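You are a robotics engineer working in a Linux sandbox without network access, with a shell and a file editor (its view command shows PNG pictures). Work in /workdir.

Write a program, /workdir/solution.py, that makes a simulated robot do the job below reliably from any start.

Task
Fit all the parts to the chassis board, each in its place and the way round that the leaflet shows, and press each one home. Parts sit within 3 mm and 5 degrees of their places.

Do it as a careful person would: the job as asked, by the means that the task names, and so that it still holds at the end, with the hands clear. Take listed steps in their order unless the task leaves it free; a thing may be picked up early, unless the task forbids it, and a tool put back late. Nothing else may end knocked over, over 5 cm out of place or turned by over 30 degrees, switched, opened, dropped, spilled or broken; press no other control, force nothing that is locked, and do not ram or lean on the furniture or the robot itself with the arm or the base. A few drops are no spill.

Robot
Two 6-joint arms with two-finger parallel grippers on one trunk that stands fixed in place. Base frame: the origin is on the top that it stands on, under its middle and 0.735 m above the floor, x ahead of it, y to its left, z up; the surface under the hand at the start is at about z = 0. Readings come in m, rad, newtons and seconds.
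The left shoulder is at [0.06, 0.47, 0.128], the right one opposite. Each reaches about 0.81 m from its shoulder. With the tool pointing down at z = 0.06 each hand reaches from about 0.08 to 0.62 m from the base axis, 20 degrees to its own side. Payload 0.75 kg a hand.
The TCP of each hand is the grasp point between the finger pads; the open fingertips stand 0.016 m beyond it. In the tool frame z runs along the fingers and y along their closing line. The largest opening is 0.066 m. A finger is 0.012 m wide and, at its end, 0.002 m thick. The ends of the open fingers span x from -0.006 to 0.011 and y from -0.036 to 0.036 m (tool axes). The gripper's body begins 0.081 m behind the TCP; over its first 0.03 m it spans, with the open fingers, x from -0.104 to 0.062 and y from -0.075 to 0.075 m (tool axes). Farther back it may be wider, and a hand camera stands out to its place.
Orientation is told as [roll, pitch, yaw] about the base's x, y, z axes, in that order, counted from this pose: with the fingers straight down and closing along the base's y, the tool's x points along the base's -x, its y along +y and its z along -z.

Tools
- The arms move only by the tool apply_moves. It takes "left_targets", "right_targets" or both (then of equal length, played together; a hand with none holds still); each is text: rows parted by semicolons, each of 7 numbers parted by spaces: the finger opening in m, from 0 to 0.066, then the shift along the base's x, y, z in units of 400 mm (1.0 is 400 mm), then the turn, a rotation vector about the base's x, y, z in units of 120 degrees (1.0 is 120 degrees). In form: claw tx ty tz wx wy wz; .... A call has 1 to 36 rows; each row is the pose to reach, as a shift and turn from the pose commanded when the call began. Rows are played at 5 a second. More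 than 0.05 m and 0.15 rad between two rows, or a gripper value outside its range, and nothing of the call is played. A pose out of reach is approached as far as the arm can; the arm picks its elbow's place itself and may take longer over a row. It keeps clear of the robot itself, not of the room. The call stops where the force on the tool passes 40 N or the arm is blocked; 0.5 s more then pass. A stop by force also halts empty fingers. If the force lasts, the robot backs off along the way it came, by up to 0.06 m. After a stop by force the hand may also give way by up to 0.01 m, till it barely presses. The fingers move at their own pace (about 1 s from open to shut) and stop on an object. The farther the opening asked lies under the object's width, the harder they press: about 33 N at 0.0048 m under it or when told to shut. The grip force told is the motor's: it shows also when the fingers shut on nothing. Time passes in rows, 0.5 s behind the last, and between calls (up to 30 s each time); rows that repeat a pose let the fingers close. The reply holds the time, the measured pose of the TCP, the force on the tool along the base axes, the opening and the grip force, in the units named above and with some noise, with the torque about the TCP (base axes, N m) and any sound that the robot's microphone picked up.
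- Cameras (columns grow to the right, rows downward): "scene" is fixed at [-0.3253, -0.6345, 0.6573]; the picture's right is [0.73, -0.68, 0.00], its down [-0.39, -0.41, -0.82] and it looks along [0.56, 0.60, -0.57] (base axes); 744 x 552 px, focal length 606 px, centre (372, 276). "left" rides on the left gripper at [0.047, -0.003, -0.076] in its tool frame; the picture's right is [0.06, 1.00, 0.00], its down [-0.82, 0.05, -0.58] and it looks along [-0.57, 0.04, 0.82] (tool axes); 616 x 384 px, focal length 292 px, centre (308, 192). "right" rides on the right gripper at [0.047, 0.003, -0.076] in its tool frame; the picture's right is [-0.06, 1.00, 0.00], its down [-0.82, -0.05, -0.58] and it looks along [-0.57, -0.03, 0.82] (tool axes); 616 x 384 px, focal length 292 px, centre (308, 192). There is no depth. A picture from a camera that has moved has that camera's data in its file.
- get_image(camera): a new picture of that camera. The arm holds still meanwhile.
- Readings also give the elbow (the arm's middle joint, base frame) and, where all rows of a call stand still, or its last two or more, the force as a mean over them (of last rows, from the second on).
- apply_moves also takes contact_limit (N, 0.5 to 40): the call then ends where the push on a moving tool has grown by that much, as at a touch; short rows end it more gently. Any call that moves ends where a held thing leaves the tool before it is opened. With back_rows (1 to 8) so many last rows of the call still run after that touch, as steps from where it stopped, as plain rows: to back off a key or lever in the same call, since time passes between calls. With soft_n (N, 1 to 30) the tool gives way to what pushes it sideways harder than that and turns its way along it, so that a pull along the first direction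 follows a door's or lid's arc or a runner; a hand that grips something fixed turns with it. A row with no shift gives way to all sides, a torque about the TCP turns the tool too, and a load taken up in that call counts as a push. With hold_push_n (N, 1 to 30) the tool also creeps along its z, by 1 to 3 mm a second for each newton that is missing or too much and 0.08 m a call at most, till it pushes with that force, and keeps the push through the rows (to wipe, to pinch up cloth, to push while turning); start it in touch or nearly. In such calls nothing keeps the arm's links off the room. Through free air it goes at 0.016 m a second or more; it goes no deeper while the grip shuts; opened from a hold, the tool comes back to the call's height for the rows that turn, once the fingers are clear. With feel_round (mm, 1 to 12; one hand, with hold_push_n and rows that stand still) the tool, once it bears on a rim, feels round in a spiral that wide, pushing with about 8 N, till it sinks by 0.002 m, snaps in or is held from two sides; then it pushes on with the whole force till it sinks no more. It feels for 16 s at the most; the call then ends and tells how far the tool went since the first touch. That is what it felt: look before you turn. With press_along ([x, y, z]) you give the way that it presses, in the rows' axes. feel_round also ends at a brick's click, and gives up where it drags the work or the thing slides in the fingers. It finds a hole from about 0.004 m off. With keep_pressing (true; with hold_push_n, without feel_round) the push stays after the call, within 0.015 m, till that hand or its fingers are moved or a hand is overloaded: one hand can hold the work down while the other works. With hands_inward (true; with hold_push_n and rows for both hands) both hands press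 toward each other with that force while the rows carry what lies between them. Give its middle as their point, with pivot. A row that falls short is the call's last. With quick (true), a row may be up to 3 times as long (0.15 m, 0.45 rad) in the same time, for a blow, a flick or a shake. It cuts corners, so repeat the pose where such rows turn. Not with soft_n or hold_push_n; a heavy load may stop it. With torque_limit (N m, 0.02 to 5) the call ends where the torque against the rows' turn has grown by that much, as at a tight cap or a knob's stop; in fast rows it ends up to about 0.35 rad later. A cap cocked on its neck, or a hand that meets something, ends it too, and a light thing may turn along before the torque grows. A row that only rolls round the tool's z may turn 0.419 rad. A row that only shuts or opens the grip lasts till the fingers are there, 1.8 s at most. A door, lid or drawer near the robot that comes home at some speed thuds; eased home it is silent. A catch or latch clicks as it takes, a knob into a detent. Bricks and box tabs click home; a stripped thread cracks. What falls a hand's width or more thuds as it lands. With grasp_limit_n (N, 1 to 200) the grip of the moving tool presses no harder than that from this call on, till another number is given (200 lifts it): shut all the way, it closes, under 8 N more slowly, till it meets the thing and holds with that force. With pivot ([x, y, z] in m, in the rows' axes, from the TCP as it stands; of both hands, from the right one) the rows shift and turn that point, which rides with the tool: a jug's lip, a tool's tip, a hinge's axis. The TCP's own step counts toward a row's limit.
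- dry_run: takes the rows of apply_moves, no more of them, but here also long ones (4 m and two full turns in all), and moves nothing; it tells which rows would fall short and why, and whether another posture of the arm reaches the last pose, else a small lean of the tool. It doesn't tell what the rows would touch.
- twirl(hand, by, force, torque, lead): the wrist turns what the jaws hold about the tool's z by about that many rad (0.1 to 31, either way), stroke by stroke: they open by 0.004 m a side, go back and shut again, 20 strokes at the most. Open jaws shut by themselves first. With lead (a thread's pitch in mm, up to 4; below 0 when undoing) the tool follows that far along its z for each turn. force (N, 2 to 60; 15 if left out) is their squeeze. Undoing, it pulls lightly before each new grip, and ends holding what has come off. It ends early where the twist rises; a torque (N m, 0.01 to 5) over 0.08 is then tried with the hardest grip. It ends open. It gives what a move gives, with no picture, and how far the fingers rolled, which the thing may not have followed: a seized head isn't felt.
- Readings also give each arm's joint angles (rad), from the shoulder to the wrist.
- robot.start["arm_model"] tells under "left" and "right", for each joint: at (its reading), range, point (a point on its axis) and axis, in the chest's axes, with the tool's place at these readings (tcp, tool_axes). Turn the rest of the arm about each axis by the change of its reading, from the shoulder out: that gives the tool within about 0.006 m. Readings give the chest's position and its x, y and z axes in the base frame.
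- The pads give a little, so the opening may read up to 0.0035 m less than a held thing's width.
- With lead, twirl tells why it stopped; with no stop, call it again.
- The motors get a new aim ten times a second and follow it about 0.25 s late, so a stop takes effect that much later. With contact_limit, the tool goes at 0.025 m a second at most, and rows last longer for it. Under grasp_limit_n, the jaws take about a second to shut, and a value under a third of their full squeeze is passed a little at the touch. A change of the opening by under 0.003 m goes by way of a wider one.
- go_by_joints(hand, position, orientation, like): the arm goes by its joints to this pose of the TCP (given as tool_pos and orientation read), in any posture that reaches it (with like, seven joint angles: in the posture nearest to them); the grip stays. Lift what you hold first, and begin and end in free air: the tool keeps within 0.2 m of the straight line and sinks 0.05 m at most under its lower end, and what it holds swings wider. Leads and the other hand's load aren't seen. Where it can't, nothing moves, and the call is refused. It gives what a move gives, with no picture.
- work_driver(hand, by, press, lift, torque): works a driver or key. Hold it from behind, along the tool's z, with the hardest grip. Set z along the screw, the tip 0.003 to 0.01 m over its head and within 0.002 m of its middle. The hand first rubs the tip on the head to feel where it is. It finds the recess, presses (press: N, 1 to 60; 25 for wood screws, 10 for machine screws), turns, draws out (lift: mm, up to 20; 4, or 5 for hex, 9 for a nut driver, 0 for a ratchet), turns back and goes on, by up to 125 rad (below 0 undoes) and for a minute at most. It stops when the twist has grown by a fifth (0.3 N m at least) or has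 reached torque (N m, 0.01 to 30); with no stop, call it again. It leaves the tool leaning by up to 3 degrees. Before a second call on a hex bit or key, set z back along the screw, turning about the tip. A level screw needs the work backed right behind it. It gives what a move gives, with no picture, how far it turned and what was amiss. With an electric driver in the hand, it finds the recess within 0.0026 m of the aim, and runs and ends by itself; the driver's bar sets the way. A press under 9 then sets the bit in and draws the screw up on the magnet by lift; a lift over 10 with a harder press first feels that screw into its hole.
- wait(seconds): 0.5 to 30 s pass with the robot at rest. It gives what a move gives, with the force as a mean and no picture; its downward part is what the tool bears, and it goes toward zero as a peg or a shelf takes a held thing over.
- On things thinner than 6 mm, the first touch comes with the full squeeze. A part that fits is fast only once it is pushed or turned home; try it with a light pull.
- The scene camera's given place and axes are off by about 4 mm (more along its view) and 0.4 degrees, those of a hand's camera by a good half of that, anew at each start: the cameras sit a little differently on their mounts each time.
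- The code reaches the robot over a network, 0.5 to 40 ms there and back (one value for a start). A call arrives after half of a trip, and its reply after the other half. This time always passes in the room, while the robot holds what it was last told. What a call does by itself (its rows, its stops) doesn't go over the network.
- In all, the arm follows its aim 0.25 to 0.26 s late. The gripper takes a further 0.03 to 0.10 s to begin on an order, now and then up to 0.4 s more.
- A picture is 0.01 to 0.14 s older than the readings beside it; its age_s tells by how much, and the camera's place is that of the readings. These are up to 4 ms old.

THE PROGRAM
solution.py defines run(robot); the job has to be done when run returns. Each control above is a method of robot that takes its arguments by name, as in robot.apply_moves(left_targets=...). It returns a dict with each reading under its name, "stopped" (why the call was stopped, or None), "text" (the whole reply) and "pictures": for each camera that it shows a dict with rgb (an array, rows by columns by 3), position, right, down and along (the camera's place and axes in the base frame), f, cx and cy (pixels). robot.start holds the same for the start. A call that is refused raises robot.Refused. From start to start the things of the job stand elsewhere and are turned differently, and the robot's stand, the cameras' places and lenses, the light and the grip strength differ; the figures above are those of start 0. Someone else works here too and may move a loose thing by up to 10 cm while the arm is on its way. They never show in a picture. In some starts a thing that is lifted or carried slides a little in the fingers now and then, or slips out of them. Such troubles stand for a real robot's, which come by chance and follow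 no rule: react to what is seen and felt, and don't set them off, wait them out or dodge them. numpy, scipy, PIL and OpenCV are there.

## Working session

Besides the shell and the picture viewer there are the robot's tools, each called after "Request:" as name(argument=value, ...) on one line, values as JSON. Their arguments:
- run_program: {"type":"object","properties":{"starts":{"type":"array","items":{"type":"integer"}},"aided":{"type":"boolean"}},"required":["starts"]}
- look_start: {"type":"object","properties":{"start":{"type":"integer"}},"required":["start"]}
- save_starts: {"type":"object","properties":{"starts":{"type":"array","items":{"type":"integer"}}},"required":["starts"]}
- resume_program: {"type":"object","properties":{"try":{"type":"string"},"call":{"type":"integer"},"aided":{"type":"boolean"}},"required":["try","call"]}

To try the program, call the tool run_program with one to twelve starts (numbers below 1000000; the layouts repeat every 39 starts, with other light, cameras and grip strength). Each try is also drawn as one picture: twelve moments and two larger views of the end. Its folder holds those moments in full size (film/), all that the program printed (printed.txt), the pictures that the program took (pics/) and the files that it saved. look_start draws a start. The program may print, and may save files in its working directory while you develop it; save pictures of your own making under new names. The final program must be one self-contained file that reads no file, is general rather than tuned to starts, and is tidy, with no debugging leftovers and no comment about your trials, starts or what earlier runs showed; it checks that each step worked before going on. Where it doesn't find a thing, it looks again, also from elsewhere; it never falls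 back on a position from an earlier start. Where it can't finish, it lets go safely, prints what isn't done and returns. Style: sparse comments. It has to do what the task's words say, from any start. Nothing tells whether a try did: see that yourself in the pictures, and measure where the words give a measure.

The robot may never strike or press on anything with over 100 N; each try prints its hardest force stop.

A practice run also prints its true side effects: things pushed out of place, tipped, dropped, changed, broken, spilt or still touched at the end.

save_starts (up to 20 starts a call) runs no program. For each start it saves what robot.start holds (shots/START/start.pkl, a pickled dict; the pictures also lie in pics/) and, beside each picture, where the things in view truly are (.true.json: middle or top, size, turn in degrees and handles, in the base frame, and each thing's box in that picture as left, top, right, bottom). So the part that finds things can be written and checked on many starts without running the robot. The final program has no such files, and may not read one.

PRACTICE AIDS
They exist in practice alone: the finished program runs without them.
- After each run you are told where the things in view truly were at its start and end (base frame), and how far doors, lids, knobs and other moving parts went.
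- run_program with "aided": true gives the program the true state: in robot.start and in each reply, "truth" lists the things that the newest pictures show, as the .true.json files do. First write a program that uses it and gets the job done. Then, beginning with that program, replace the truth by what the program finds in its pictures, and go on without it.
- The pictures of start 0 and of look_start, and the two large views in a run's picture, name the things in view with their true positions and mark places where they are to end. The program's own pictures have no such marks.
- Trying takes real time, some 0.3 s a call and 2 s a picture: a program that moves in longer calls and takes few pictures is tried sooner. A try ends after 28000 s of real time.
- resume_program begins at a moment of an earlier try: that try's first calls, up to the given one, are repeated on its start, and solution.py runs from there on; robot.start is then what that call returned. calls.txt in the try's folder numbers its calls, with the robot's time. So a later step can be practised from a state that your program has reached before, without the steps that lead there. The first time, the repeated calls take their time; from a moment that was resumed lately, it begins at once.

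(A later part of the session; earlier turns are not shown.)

```bash
cd /workdir; wc -l src/*
```

```text
   156 src/10_geometry.py
    51 src/15_colours.py
   140 src/20_solids.py
    76 src/25_parts.py
    54 src/27_room.py
   161 src/30_views.py
   175 src/35_search.py
    69 src/40_furniture.py
   200 src/50_arm.py
   239 src/55_grips.py
   322 src/60_bench.py
   196 src/65_survey.py
   214 src/70_steps.py
   117 src/75_seating.py
   168 src/80_job.py
  2338 total
```

```bash
cd /workdir; cat src/65_survey.py src/60_bench.py
```

```text
# ---------------------------------------------------------------- finding the parts

VOXEL = 3 * MM
VOXELS = np.stack(np.mgrid[-13:14, -13:14, 0:17], -1) * VOXEL
PLAUSIBLE, CONVINCING = 0.27, 0.48


def near_mat(bench, margin):
    return MAT.distance(apply(inv(bench.mat), FLOOR.reshape(-1, 3))).reshape(FLOOR.shape[:2]) < margin


class Chart:
    """Shows, from above, where pictures have something that the known things do not explain."""

    def __init__(self, bench, region):
        height = bench.ground(FLOOR)
        self.bench, self.points, self.layers = bench, FLOOR + (height + 5 * MM)[..., None] * UP, []
        self.interest = (region & (abs(height) < BOARD_HEIGHT + 0.005)) * bench.interest
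        self.interest *= LEAFLET.distance(apply(inv(bench.leaflet), FLOOR.reshape(-1, 3) + 0.012 * UP)).reshape(height.shape) > 0

    def add(self, view):
        local = apply(inv(view.camera), self.points)
        weight = np.float32(view.sees(local) / dot(local, local))
        self.layers.append((view.camera[:3, 3], weight, sample(view.oddness, pixels(local))))
        return weight

    def oddest(self):
        total, weights = 0, 4 + 0 * self.interest
        bodies = [apply(T, model.corners) for model, T in self.bench.scenery() if isinstance(model, Part)]
        for eye, weight, oddness in self.layers:
            weight = weight.copy()
            for corners in bodies:
                cast = eye + (corners - eye) * (corners[:, 2].min() - eye[2]) / (corners - eye)[:, 2:].clip(-9, -0.01)
                cv2.fillConvexPoly(weight, cv2.convexHull(np.int32(np.rint((cast - FLOOR[0, 0])[:, 1::-1] / CELL))), 0)
            weight = cv2.erode(weight, np.ones((3, 3)))
            total, weights = total + weight * oddness, weights + weight
        odd = cv2.GaussianBlur(total / weights * (self.interest > 0), (0, 0), 1.3)
        rims = np.max([cv2.morphologyEx(odd, cv2.MORPH_OPEN, np.ones(shape)) for shape in ((33, 1), (1, 33))], 0)
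        odd = (odd - rims) * self.interest
        return odd.max(), self.points.reshape(-1, 3)[odd.argmax()]


def look_at(bench, target, distance, preference, size):
    """A picture of the target by a hand that keeps above whatever may lie about, or None."""
    for arm in sorted((arm for arm in bench.arms if not arm.part), key=lambda arm: -arm.side * target[1]):
        bench.park(bench.other(arm))
        if arm.room(arm.q[None], [UNSURVEYED]) < 0.012:
            bench.park(arm)
        arm.opening, bench.keep_out = OPEN, [UNSURVEYED]
        there = bench.aim(arm, target, distance, preference, size)
        bench.keep_out = []
        if there:
            return bench.shoot(arm)
    return None


def close_ups(bench, target, size):
    def preference(lines):
        had = [unit(shot.camera[:3, 3] - target) for shot in shots]
        return lines[:, 2] - sum(2 * np.exp(-(norm(lines - line) / 0.7) ** 2) for line in had)

    shots = []
    for _ in range(3):
        shots += filter(None, [look_at(bench, target, 0.115 + 0.6 * size, preference, size)])
    return shots


def scan(bench, region):
    chart = Chart(bench, region)
    need = np.float32(chart.interest > 0)
    for side in (-1, 1):
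        while True:
            urge = cv2.GaussianBlur(need, (0, 0), 0.04 / CELL) * (side * FLOOR[..., 1] > 0) * (need > 0)
            if urge.max() < 0.13:
                break
            target = chart.points.reshape(-1, 3)[urge.argmax()]
            shot = look_at(bench, target, 0.21, lambda lines: 2 * lines[:, 2], 0.05)
            need *= ~around(target, 0.04)
            if shot:
                need = np.maximum(need - chart.add(shot.view(bench.scenery())) / 18, 0)
            dbg('scan', target, urge.max(), bool(shot))
    return chart


def likely_places(parts, views, spot):
    """Each part with the place near the spot where its colours show best, the best first."""
    points = spot + VOXELS
    local = [apply(inv(view.camera), points) for view in views]
    seen = np.array([view.sees(p) for view, p in zip(views, local)])
    seen = seen / (seen.sum(0) + 0.3)
    tints, background, oddness = [np.array([sample(getattr(view, name), pixels(p)) for view, p in zip(views, local)])
                                  for name in ('tints', 'background', 'oddness')]
    fits = [likelihood(tints, m) for m in range(len(MATERIALS))]
    ranking = []
    for part in parts:
        _, area, material = part.faces
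        shares = np.bincount(material, norm(area)) / norm(area).sum()
        own = sum(np.sqrt(shares[m]) * (fits[m] + 0.1 * (m in SHINY) * fits[0]) for m in np.unique(material))
        votes = np.minimum(np.log(own / (background + 0.1 * sum(fits)) + 0.1), 1.5) + 1
        density = (oddness * seen).sum(0) ** 2 * (votes * seen).sum(0)
        density = ndimage.gaussian_filter(density, 0.4 * part.radius / VOXEL, mode='constant')
        density *= np.exp(-0.5 * (norm(VOXELS[..., :2]) / 0.04) ** 2)
        ranking.append((density.max() * part.radius, part, points.reshape(-1, 3)[density.argmax()]))
    return [row[1:] for row in sorted(ranking, key=lambda row: -row[0])]


class Sighting:
    def __init__(self, part, T, share, lead):
        self.part, self.T, self.share, self.lead = part, T, share, lead
        size = part.high - part.low
        self.score, self.centre = (share - 0.2) * np.sqrt(size @ np.roll(size, 1)), at(T, part.centre)
        self.body = apply(T, part.cloud(0.004)[part.cloud(0.004)[:, 2] >= 0])

    def overlaps(self, other):
        return any((a.part.distance(apply(inv(a.T), b.body)) < 1.5 * MM).mean() > 0.3
                   for a, b in ((self, other), (other, self)))


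def is_found(bench, part):
    return part in bench.loose and bench.loose[part].share >= CONVINCING


def sight(bench, views, spot):
    sightings = []
    for rank, (part, centre) in enumerate(likely_places([p for p in PARTS if p not in bench.fitted], views, spot)):
        if rank < (3 if is_found(bench, part) else 6 if any(s.share > CONVINCING for s in sightings) else 12):
            sightings.append(Sighting(part, *recognise(part, views, centre, 0.016)))
    dbg('   sight', [(s.part.name, round(float(s.share), 2)) for s in sightings])
    return [s for s in sightings if s.share > PLAUSIBLE and clearance(s.body, bench.furniture()) > -0.004]


def believe(bench, sightings):
    """Takes the best sightings that agree with each other for the truth."""
    bench.loose = {}
    for sighting in sorted(sightings, key=lambda s: -s.score):
        if sighting.part not in bench.loose and not any(map(sighting.overlaps, bench.loose.values())):
            bench.loose[sighting.part] = sighting


def clear_up(bench, chart, wanted=()):
    """Takes close-ups of the chart's odd places, of faint ones too while a wanted part is missing."""
    sightings, doubted, misses = list(bench.loose.values()), [], 0
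    while misses < 7:
        strength, spot = chart.oddest()
        again = doubted.pop() if doubted else None
        if again:
            sightings, spot = [s for s in sightings if not s.overlaps(again)], again.centre - 0.012 * UP
            believe(bench, sightings)
        elif strength < (0.6 if all(is_found(bench, part) for part in wanted) else 0.15):
            break
        chart.interest *= np.where(around(spot, 0.018), 0.3, 1)
        views = [shot.view(bench.scenery()) for shot in close_ups(bench, spot + 0.008 * UP, 0.025)]
        note('examine', spot=spot, strength=strength, count=len(views))
        dbg('examine', spot / MM, strength, 'again' * bool(again))
        new = sight(bench, views, spot) if len(views) > 1 else []
        best = max(new, key=lambda s: s.score, default=None)
        rival = best and bench.loose.get(best.part)
        if rival and not again and not rival.overlaps(best) and best.share > 0.8 * rival.share > 0.8 * CONVINCING:
            doubted.append(rival)
        sightings += new
        believe(bench, sightings)
        if not any(s in new and s.share > 0.4 for s in bench.loose.values()):
            misses += 1
            bench.interest *= np.where(around(spot, 0.018), 0.6, 1)
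        for view in views:
            chart.add(view)


def locate(bench, part):
    """Makes sure of the part's pose and of what lies round it; searches for it if it is not there."""
    regions = [0.15, near_mat(bench, 0.12), near_mat(bench, 0.3)]
    while True:
        if part in bench.loose:
            old = bench.loose[part]
            views = [shot.view(bench.scenery(part)) for shot in close_ups(bench, old.centre, part.radius)]
            if not views:
                raise Setback('no camera can get at it')
            bench.loose[part] = new = Sighting(part, *recognise(part, views, old.centre, 0.014, [old.T]))
            bench.last_seen[part] = old.centre
            note('pic', tag='loc', part=part.name, T=new.T, cam=views[-1].camera)
            dbg('LOCATED', part.name, new.centre / MM, 'moved', (new.centre - old.centre) / MM, 'up', new.T[:3, 2], 'share', new.share, 'lead', new.lead)
            if new.share > max(PLAUSIBLE, 0.6 * old.share):
                chart = Chart(bench, around(new.centre, 0.09))
                for view in views:
                    chart.add(view)
                clear_up(bench, chart)
                if part in bench.loose:
                    return
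            bench.loose.pop(part, None)
        if not regions:
            raise Impasse('it is nowhere to be seen')
        region = regions.pop(0)
        if not np.isscalar(region) or part in bench.last_seen:
            clear_up(bench, scan(bench, around(bench.last_seen[part], region) if np.isscalar(region) else region), [part])


# ---------------------------------------------------------------- moving and looking

TIME_ALLOWED, KNOCKS_ALLOWED = 5400, 8
JOINT_STEP = np.array([0.065, 0.07, 0.08, 0.13, 0.12, 0.14])
UNSURVEYED = (Model([box('unknown', (0, 700), 700, (0, 66))]), pose())
UNSEEN = [(Model([solid]), pose()) for solid in (
    Solid('unknown', [(x, y, z) for y in (-380, 380) for x, z in ((450, 0), (610, 280), (700, 0))]),
    box('unknown', (690, 900), 900, (0, 900)), *[box('unknown', (180, 900), y, (0, 900)) for y in ((550, 900), (-900, -550))])]


class Setback(Exception):
    """A step did not work out."""


class Impasse(Setback):
    """A step did not work out, and would not if it were tried again at once."""


class Halt(Exception):
    """The work must not go on."""


class Bench:
    """The two arms and what is known about the things round them."""

    def __init__(self, robot):
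        self.robot, self.rng = robot, np.random.default_rng(1)
        self.clock, self.halted = 0, False
        self.arms = [Arm(name, robot.start) for name in ('left', 'right')]
        self.chassis = self.mat = self.leaflet = None
        self.keep_out, self.pad_shifts = [UNSURVEYED], dict.fromkeys(FOAM_PADS, pose())
        self.loose, self.fitted, self.last_seen, self.sounds = {}, [], {}, []
        self.interest, self.board_in_doubt = np.ones(FLOOR.shape[:2]), False
        self.sureness, self.failed_grips = dict.fromkeys(PARTS, 0), {part: [] for part in PARTS}

    def other(self, arm):
        return self.arms[arm is self.arms[0]]

    def pads(self):
        return [(pad, self.mat @ T) for pad, T in self.pad_shifts.items() if self.mat is not None]

    def pad_near(self, T):
        return min(self.pads(), key=lambda pad: norm(at(pad[1], pad[0].centre) - T[:3, 3]))

    def furniture(self):
        found = ((CHASSIS, self.chassis), (BARE_MAT, self.mat), (LEAFLET, self.leaflet), (TABLE, self.mat))
        return self.pads() + [(model, T) for model, T in found if T is not None] + FIXTURES

    def bounds(self):
        return [BACK] + (UNSEEN if self.mat is None else [(model, self.mat) for model in BEYOND_TABLE])

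    def scenery(self, but=None):
        parts = [(s.part, s.T) for s in self.loose.values()] + [(part, self.chassis @ part.seat) for part in self.fitted]
        return self.furniture() + [(part, T) for part, T in parts if part is not but]

    def obstacles(self, arm, but=None):
        other = self.other(arm)
        return self.scenery(but) + self.keep_out + self.bounds() + other.body() + (other.load() if other.part is not but else [])

    def ground(self, points):
        """The height of the furniture under the points."""
        tops, depth = points.reshape(-1, 3) * (1, 1, 0) + UP, 2
        for model, T in self.furniture():
            for solid in model.solids:
                if solid.material != MATERIALS.index('pocket'):
                    depth = np.minimum(depth, solid.hit(apply(inv(T), tops), -T[2, :3]))
        return 1 - depth.reshape(points.shape[:-1])

    @property
    def unfastened(self):
        """By ear, how many of the fitted parts have come loose."""
        return len(self.fitted) + sum(heard.count('pop') - heard.count('snap') for heard in self.sounds)

    def take_in(self, reply):
        self.clock = reply['t'] - self.robot.start['t']
        self.sounds.append(str(reply.get('heard')))
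        self.board_in_doubt |= 'pop' in self.sounds[-1] and self.unfastened > 0
        for arm in self.arms:
            arm.read(reply)
        if reply['stopped']:
            self.lose_commands()

    def lose_commands(self):
        """After a stop, and after feeling, both arms are commanded to about where they are."""
        for arm in self.arms:
            arm.command, arm.command_known = arm.reading, False

    def check_limits(self):
        late, knocks = self.clock > TIME_ALLOWED, sum(len(arm.snags) for arm in self.arms)
        if not self.halted and (late or knocks > KNOCKS_ALLOWED):
            self.halted = True
            raise Halt('The job takes too long.' if late else 'The arms keep meeting something unseen.')

    def check_loads(self):
        for arm in self.arms:
            if arm.part and arm.width < EMPTY:
                part, arm.part = arm.part, None
                if self.other(arm).part is not part:
                    self.last_seen[part] = at(arm.tool, PAD)
                    raise Setback('it slipped out of the fingers')

    def send(self, arm, commands, **options):
        """Plays joint commands; returns the reason of a stop, if any."""
        poses = list(arm.shoulder @ chain(np.array(commands))[2])
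        poses[:1] = straight(arm.command, poses[0], 0.045, 0.145)
        stop = None
        while poses and not stop:
            start, rows = arm.command, []
            while poses and len(rows) < 36 and angle_between(start, poses[0]) < 2:
                arm.command = poses.pop(0)
                spin = Rotation.from_matrix(arm.command[:3, :3] @ start[:3, :3].T).as_rotvec()
                rows.append((arm.opening, *(arm.command - start)[:3, 3] / 0.4, *spin / np.radians(120)))
            text = '; '.join(' '.join(f'{value:.6f}' for value in row) for row in rows)
            reply = self.robot.apply_moves(**{arm.name + '_targets': text}, **options)
            self.take_in(reply)
            stop = reply['stopped'] or next((key for key in reply if 'out of reach' in key), None)
        if stop or options:
            self.lose_commands()
        if stop:
            self.take_in(self.robot.wait(seconds=1))
        self.check_loads()
        return stop

    def set_opening(self, arm, opening):
        arm.opening = min(opening, OPEN)
        self.send(arm, [arm.commanded_joints])

    def restate(self, arm):
        """Rows count from the commanded pose, so after a stop that is given outright once."""
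        q = arm.q - SOFTNESS * gravity_torque(arm.q)
        command = arm.shoulder @ chain(q)[2]
        try:
            reply = self.robot.go_by_joints(
                hand=arm.name, position=command[:3, 3].tolist(), like=arm.angles,
                orientation=Rotation.from_matrix(command[:3, :3] @ DOWN).as_euler('xyz').tolist())
        except self.robot.Refused:
            dbg('go_by_joints refused', sys.exc_info()[1])
            return
        arm.command, arm.command_known = command, True
        self.take_in(reply)

    def trace(self, arm, tools, strain=0):
        """Leads the tool through the poses; returns the reason of a stop and the way that the joints last went."""
        postures, mark, heading, commands = arm.joints_for(np.array(tools)), arm.q, np.zeros(6), []
        for q in postures:
            heading = np.clip(heading + (q - mark) / 0.002, -1, 1)
            commands.append(arm.command_for(q, heading) + strain)
            mark = q
        return self.send(arm, commands), heading

    def glide(self, arm, goal, pace=0.006, learn=0.5):
        """Moves the tool straight to the goal; in free air it learns from where the joints stop."""
        stop, heading = self.trace(arm, straight(arm.tool, goal, pace, 0.05))
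        if not stop:
            miss = (arm.joints_for(goal) - arm.q).clip(-0.008, 0.008)
            lead = arm.lead + learn * miss * np.array([heading < -0.99, heading > 0.99])
            arm.lead = lead.clip(LEAD - 0.6 * FRICTION - 0.006, LEAD + 0.6 * FRICTION + 0.006)
        return stop

    def relax(self, arm):
        self.send(arm, [arm.command_for(arm.q, np.zeros(6))])

    def settle(self, arm, goal, tolerance, point=PAD):
        """Brings a point of the tool to its goal; gives up where something is in the way."""
        lead, misses = arm.lead, []
        for attempt in range(12):
            if self.glide(arm, goal):
                break
            misses.append(norm((at(arm.tool, point) - at(goal, point)) * (1, 1, 0.6)))
            if misses[-1] < tolerance * (1 + attempt / 8) and angle_between(arm.tool, goal) < 0.015 * (1 + attempt / 8):
                dbg('settled', attempt + 1, np.array(misses) / MM)
                return True
            if attempt > 2 and min(misses) > 0.0025 and misses[-1] > 0.8 * misses[-3]:
                break
        dbg('not settled', np.array(misses) / MM, (at(arm.tool, point) - at(goal, point)) / MM)
        arm.lead, arm.command_known = (lead + LEAD) / 2, False
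        return False

    def follow(self, arm, postures):
        rows = [arm.commanded_joints]
        for a, b in zip(postures, postures[1:]):
            goal = arm.command_for(b, np.sign(b - a))
            for count in itertools.count(2):
                ramp = np.minimum(np.arange(count) + 1, np.arange(count, 0, -1)).clip(0, 3)
                leg = rows[-1] + np.r_[0, ramp.cumsum() / ramp.sum()][:, None] * (goal - rows[-1])
                tools = chain(leg)[2]
                if ((abs(np.diff(leg, axis=0)) <= JOINT_STEP).all() and angle_between(tools[1:], tools[:-1]).max() < 0.14
                        and norm(np.diff(tools[:, :3, 3], axis=0)).max() < 0.04):
                    break
            rows += list(leg[1:])
        return self.send(arm, rows[1:] + rows[-1:])

    def travel(self, arm, goal):
        """Takes the arm to the posture; if something unknown stops it, it goes back and keeps off that place."""
        self.check_limits()
        for _ in range(2):
            if not arm.command_known:
                self.restate(arm)
            postures = arm.route(goal, self.obstacles(arm))
            if postures is None:
                dbg('no route', arm.name, arm.q, goal)
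                return False
            if not self.follow(arm, postures):
                return True
            arm.snags.append(arm.q)
            legs = norm(postures[:-1] - arm.q) + norm(postures[1:] - arm.q) - norm(np.diff(postures, axis=0))
            self.follow(arm, [arm.q, postures[legs.argmin()]])
        return False

    def reach(self, arm, goal):
        if self.travel(arm, goal):
            return
        for each in (arm,) if self.other(arm).part else (self.other(arm), arm):
            if self.park(each) and self.travel(arm, goal):
                return
        raise Setback('there is no free way for the arm')

    def park(self, arm):
        goal = arm.joints_for(pose(DOWN, (0.29, 0.36 * arm.side, 0.2)))
        return abs(goal - arm.q)[:5].max() < 0.05 or self.travel(arm, np.r_[goal[:5], arm.q[5].clip(-2, 2)])

    def make_room(self, arm, postures):
        other = self.other(arm)
        if arm.room(np.array(postures), other.body() + other.load()).min() < 0.02:
            self.park(other)

    def stand_off(self, arm, tool, direction):
        """The nearest pose in that direction from which the hand can travel."""
        tools = shift(np.arange(0.03, 0.11, 0.01)[:, None] * direction) @ tool
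        postures = arm.joints_for(tools)
        room = arm.room(postures, self.obstacles(arm)).clip(-1, 0.022)
        barred = (joint_room(postures) < 0) | (room < np.maximum.accumulate(room).clip(0, 1) - 0.003)
        return tools[np.argmax(room - np.cumsum(barred))]

    def shoot(self, arm, squint=pose()):
        picture = self.robot.get_image(camera=arm.name)['pictures'][arm.name]
        arm.q = arm.joints_of_picture(picture)
        return Shot(np.asarray(picture['rgb']), arm, arm.q, arm.width, self.other(arm).body(), squint)

    def free_choices(self, arm, postures, costs, margin, count, things=None):
        """Indices of the cheapest postures that leave the margin to the things."""
        order = np.flatnonzero(joint_room(postures) > 0.04)
        order, found = order[np.argsort(costs[order])], []
        for k in range(0, len(order), 150):
            batch = order[k:k + 150]
            found += list(batch[arm.room(postures[batch], things or self.obstacles(arm)) > margin])
            if len(found) >= count:
                break
        return np.array(found[:count], int)

    def aim(self, arm, target, distance, preference, size=0.02):
        """Brings the camera to a free place with a clear sight of the target, from a preferred direction."""
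        lines = unit(self.rng.normal(size=(12000, 3)))
        lines = lines[lines[:, 2] > 0.3]
        far = self.rng.uniform(1, 1.7, len(lines))
        eyes = target + lines * (far * distance)[:, None]
        q = arm.joints_to_look(eyes, -lines, self.rng.uniform(0, 2 * np.pi, len(lines)))
        cost = 0.015 * abs((q - arm.q) / JOINT_STEP).max(1) + far - preference(lines)
        order = self.free_choices(arm, q, cost, 0.02, 200)
        spots = target + size * np.r_[EYE, -EYE[:2], [0 * UP]] * 0.6
        eyes = np.repeat(eyes[order], len(spots), 0)
        rays = np.tile(spots, (len(order), 1)) - eyes
        hidden = np.zeros(len(eyes), bool)
        for model, T in self.scenery() + self.other(arm).body():
            if not isinstance(model, Part) or norm(at(T, model.centre) - target) > 0.008:
                for solid in model.solids:
                    hidden |= solid.hit(apply(inv(T), eyes), rays @ T[:3, :3]) < 1
        best = order[np.argsort(cost[order] + 1.5 * hidden.reshape(-1, len(spots)).mean(1))[:4]]
        return any(self.travel(arm, q[k]) for k in best)


class Shot:
    def __init__(self, rgb, arm, q, width, others, squint):
        self.rgb, self.arm, self.q, self.width, self.others, self.squint = rgb, arm, q, width, others, squint

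    @property
    def camera(self):
        return self.arm.tool_at(self.q) @ self.arm.mount @ self.squint

    def view(self, things, slack=0.3 * MM):
        return View(self.rgb, self.camera, things + self.others + fingers(self.arm.tool_at(self.q), self.width), slack)


def find_bearings(bench):
    """Calibrates both arms on the board and finds chassis, mat and leaflet."""
    shots, sightings = [], []
    for arm in bench.arms:
        bench.park(bench.other(arm))
        taken = []
        for attempt in range(26):
            centre = np.array((0.33, 0.04 * arm.side, BOARD_HEIGHT)) if bench.chassis is None else bench.chassis[:3, 3]
            n, sure = 1500, min(len(taken), 4) / 4
            lines = unit(UP + bench.rng.uniform(-1, 1, (n, 3)) * (1, 1, 0) * (0.3 + 0.5 * sure))
            eyes = centre + bench.rng.uniform(-0.03, 0.03, (n, 3)) + lines * bench.rng.uniform(0.28 - 0.09 * sure, 0.3, (n, 1))
            q = arm.joints_to_look(eyes, -lines, bench.rng.uniform(0, 2 * np.pi, n))
            q = q[joint_room(q) > 0.05]
            q = q[arm.room(q, bench.obstacles(arm)) > 0.024]
            novelty = np.min([norm((q - old) * (3, 3, 3, 1, 1.5, 0.5)) for old in taken], 0) if taken else 0
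            if not bench.travel(arm, q[np.argmax(novelty - 0.02 * abs((q - arm.q) / JOINT_STEP).max(1))]):
                continue
            shots.append(bench.shoot(arm))
            view = shots[-1].view([], 1e-6)
            found = find_chassis(view, bench.chassis if len(taken) > 2 else None)
            if found:
                taken.append(arm.q)
                sightings.append((arm, arm.q, inv(view.camera) @ found[0], found[1]))
                if bench.chassis is None:
                    bench.chassis = level(found[0], BOARD_HEIGHT)
                bench.chassis = calibrate(bench.arms, sightings, bench.chassis)
                if len(taken) == 11:
                    break
        if len(taken) < 6:
            raise Setback('the chassis board is not to be seen')
    bench.mat = find_mat([shot.view(bench.furniture()) for shot in shots], bench.chassis)
    bench.leaflet = find_leaflet(bench.mat, [shot.view(bench.furniture()) for shot in shots])
    bench.keep_out = []


def level(T, height):
    return pose(turn(2, np.arctan2(T[1, 0], T[0, 0])), (*T[:2, 3], height))
```

```bash
cd /workdir; cat src/80_job.py
```

```text
# ---------------------------------------------------------------- the job

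def attempt(step, bench, part):
    """Returns the setback that the step meets, if any."""
    try:
        step(bench, part)
    except (Setback, bench.robot.Refused) as setback:
        print(f'{part.name}: {setback}')
        dbg('SETBACK', setback)
        return setback
    return None


def plan_for(bench, part, without=None):
    things = [(model, T) for model, T in bench.scenery(part) + bench.bounds() if model is not without]
    return Plan(bench.arms, part, bench.chassis, things, bench.failed_grips[part])


def take(bench, part, shift_others=True):
    """Picks the part up or, if a loose one is in the way of it or of its seat, moves that one."""
    locate(bench, part)
    plan, seen = plan_for(bench, part), bench.loose[part]
    if is_home(bench, part, seen.T):
        bench.fitted.append(bench.loose.pop(part).part)
        return
    choice = plan.pick(seen.T, across=bench.mat[:3, 1] * pricks_foam(bench, part, seen.T))
    if not choice and shift_others:
        ends = np.array([seen.centre, plan.seats[0][:3, 3]])
        for other in sorted(bench.loose.values(), key=lambda other: norm(other.centre - ends).min())[1:4]:
            if plan_for(bench, part, other.part).pick(seen.T):
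                take(bench, other.part, False)
                empty_hands(bench)
                return
    choice = choice or plan.pick_askew(seen.T, bench.rng)
    if not choice:
        raise Impasse('no hand can get at it')
    pick_up(bench, part, *choice)


def move_out(bench, part):
    dbg('===== ahead', part.name)
    take(bench, part)
    empty_hands(bench)


def clear_ahead(bench):
    """Moves out those parts that would be walled in by the ones that are fitted before them."""
    def can_pick(seen, things):
        return min(pick_costs(arm, grips_of(seen.part), seen.T, 0.008, things).min() for arm in bench.arms) < np.inf

    bare = bench.furniture() + bench.bounds()
    for k, part in enumerate(PARTS):
        earlier = [(other, bench.chassis @ other.seat) for other in PARTS[:k]]
        for _ in range(3):
            seen = bench.loose.get(part)
            if not seen or can_pick(seen, bare + earlier) or not can_pick(seen, bare):
                break
            attempt(move_out, bench, part)


def carry_on(bench, arm):
    """Does the next thing for a part that is in the hand."""
    own_view, plan = inspect(bench, arm), plan_for(bench, arm.part)
    rises = np.arange(1 if arm.part.pinned else 6) * MM
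    grips = arm.grip @ shift(np.outer(-rises, UP))
    held = Grips(grips, np.full(len(grips), arm.width + MM), [plan.grips.cost_like(grip) for grip in grips])
    costs = plan.seating(arm, held) + 3 * (rises > 0)
    seat, rise = np.unravel_index(costs.argmin(), costs.shape)
    _, _, k = plan.onward(arm, held[:1], np.zeros(1), min(40, costs.min() - 1))
    dbg('held cost', held.costs[0], 'seat', costs.min(0), 'pad', at(inv(arm.grip), PAD) / MM, 'up', arm.grip[:3, 2], 'pass', k)
    if k is not None:
        hand_over(bench, arm, plan.grips.poses[k], plan.grips.widths[k])
    elif costs.min() < np.inf:
        insert(bench, arm, plan.seats[seat], own_view, rises[rise])
    else:
        put_down(bench, arm)


def empty_hands(bench, but=None):
    for arm in bench.arms:
        if arm.part and arm.part is not but:
            put_down(bench, arm)


def is_home(bench, part, T):
    seats = [bench.chassis @ part.seat @ twin for twin in (pose(), HALF_TURN)[:1 + part.symmetric]]
    return any(norm(at(T, part.centre) - at(seat, part.centre)) < 0.002 and angle_between(T, seat) < 0.2 for seat in seats)


def check_board(bench):
    """Finds the board anew; a fitted part that does not look right counts as loose until it is seen to be home."""
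    targets = apply(bench.chassis, np.array([(x, y, 0.02) for x in (-0.07, 0.06) for y in (-0.055, 0.045)]))
    shots = [look_at(bench, target, 0.15, lambda lines: lines @ (-0.6, 0, 2), 0.04) for target in targets]
    shots = list(filter(None, shots))
    if not shots:
        raise Setback('no camera can get at the board')
    views = [shot.view(bench.scenery()) for shot in shots]
    fits = [refine(PRINT, bench.chassis, views, (18, 12, 8, 5, 3, 2, 1.5)[k:], ON_TABLE) for k in (0, 2, 4)]
    best = max(fits, key=lambda T: edge_support(PRINT, T, views)[0])
    dbg('board', log6(inv(bench.chassis) @ best) / MM, edge_support(PRINT, bench.chassis, views), edge_support(PRINT, best, views))
    if edge_support(PRINT, best, views)[0] > edge_support(PRINT, bench.chassis, views)[0] + 0.1:
        bench.chassis = best
    faults = {}
    for part in bench.fitted:
        views, seat = [shot.view(bench.scenery(part)) for shot in shots], bench.chassis @ part.seat
        (T, found, most), twin = (assess(part, start, views, (3, 2, 1.5, 1)) for start in (seat, seat @ HALF_TURN))
        dbg('check', part.name, log6(about(-part.centre, inv(seat) @ T)) / MM, found / most, twin[1] / most)
        wrong = found < 0.15 * most or (twin[1] > found + 0.05 * most and not part.symmetric)
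        faults[part] = wrong + norm(at(T, part.centre) - at(seat, part.centre))
    count = max(bench.unfastened, sum(fault > 1 for fault in faults.values()))
    for part in sorted(faults, key=faults.get, reverse=True)[:count]:
        bench.fitted.remove(part)
        bench.loose[part] = Sighting(part, bench.chassis @ part.seat, CONVINCING, 0)
    bench.board_in_doubt = False


def advance(bench, part):
    if bench.board_in_doubt:
        check_board(bench)
        return
    empty_hands(bench, part)
    holder = next((arm for arm in bench.arms if arm.part), None)
    if holder:
        carry_on(bench, holder)
    else:
        dbg('=====', part.name)
        take(bench, part)


def fit(bench, part):
    for _ in range(16):
        if isinstance(attempt(advance, bench, part), Impasse) or (part in bench.fitted and not bench.board_in_doubt):
            return


def assemble(bench):
    find_bearings(bench)
    note('cal', e=[a.errors for a in bench.arms], ch=bench.chassis, mat=bench.mat, leaflet=bench.leaflet)
    clear_up(bench, scan(bench, near_mat(bench, 0.12)), PARTS)
    note('survey', loose={p.name: (s.T, s.share, s.lead) for p, s in bench.loose.items()})
    clear_ahead(bench)
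    tries = dict.fromkeys(PARTS, 0)
    queue = [(part, k) for step in STEPS for k in (0, 1) for part in step] + [(part, 2) for part in PARTS]
    for _ in range(2):
        while part := next((p for p, k in queue if p not in bench.fitted and tries[p] == k), None):
            tries[part] += 1
            fit(bench, part)
        check_board(bench)
        if len(bench.fitted) == len(PARTS):
            return


def stand_back(bench):
    for arm in bench.arms * 2:
        bench.park(arm)


def run(robot):
    bench = Bench(robot)
    for stage in (assemble, empty_hands, stand_back):
        try:
            stage(bench)
        except (Setback, Halt, robot.Refused) as reason:
            print(reason)
    missing = [part.name for part in PARTS if part not in bench.fitted]
    print('Not fitted: ' + ', '.join(missing) if missing else 'All parts are fitted.')
```

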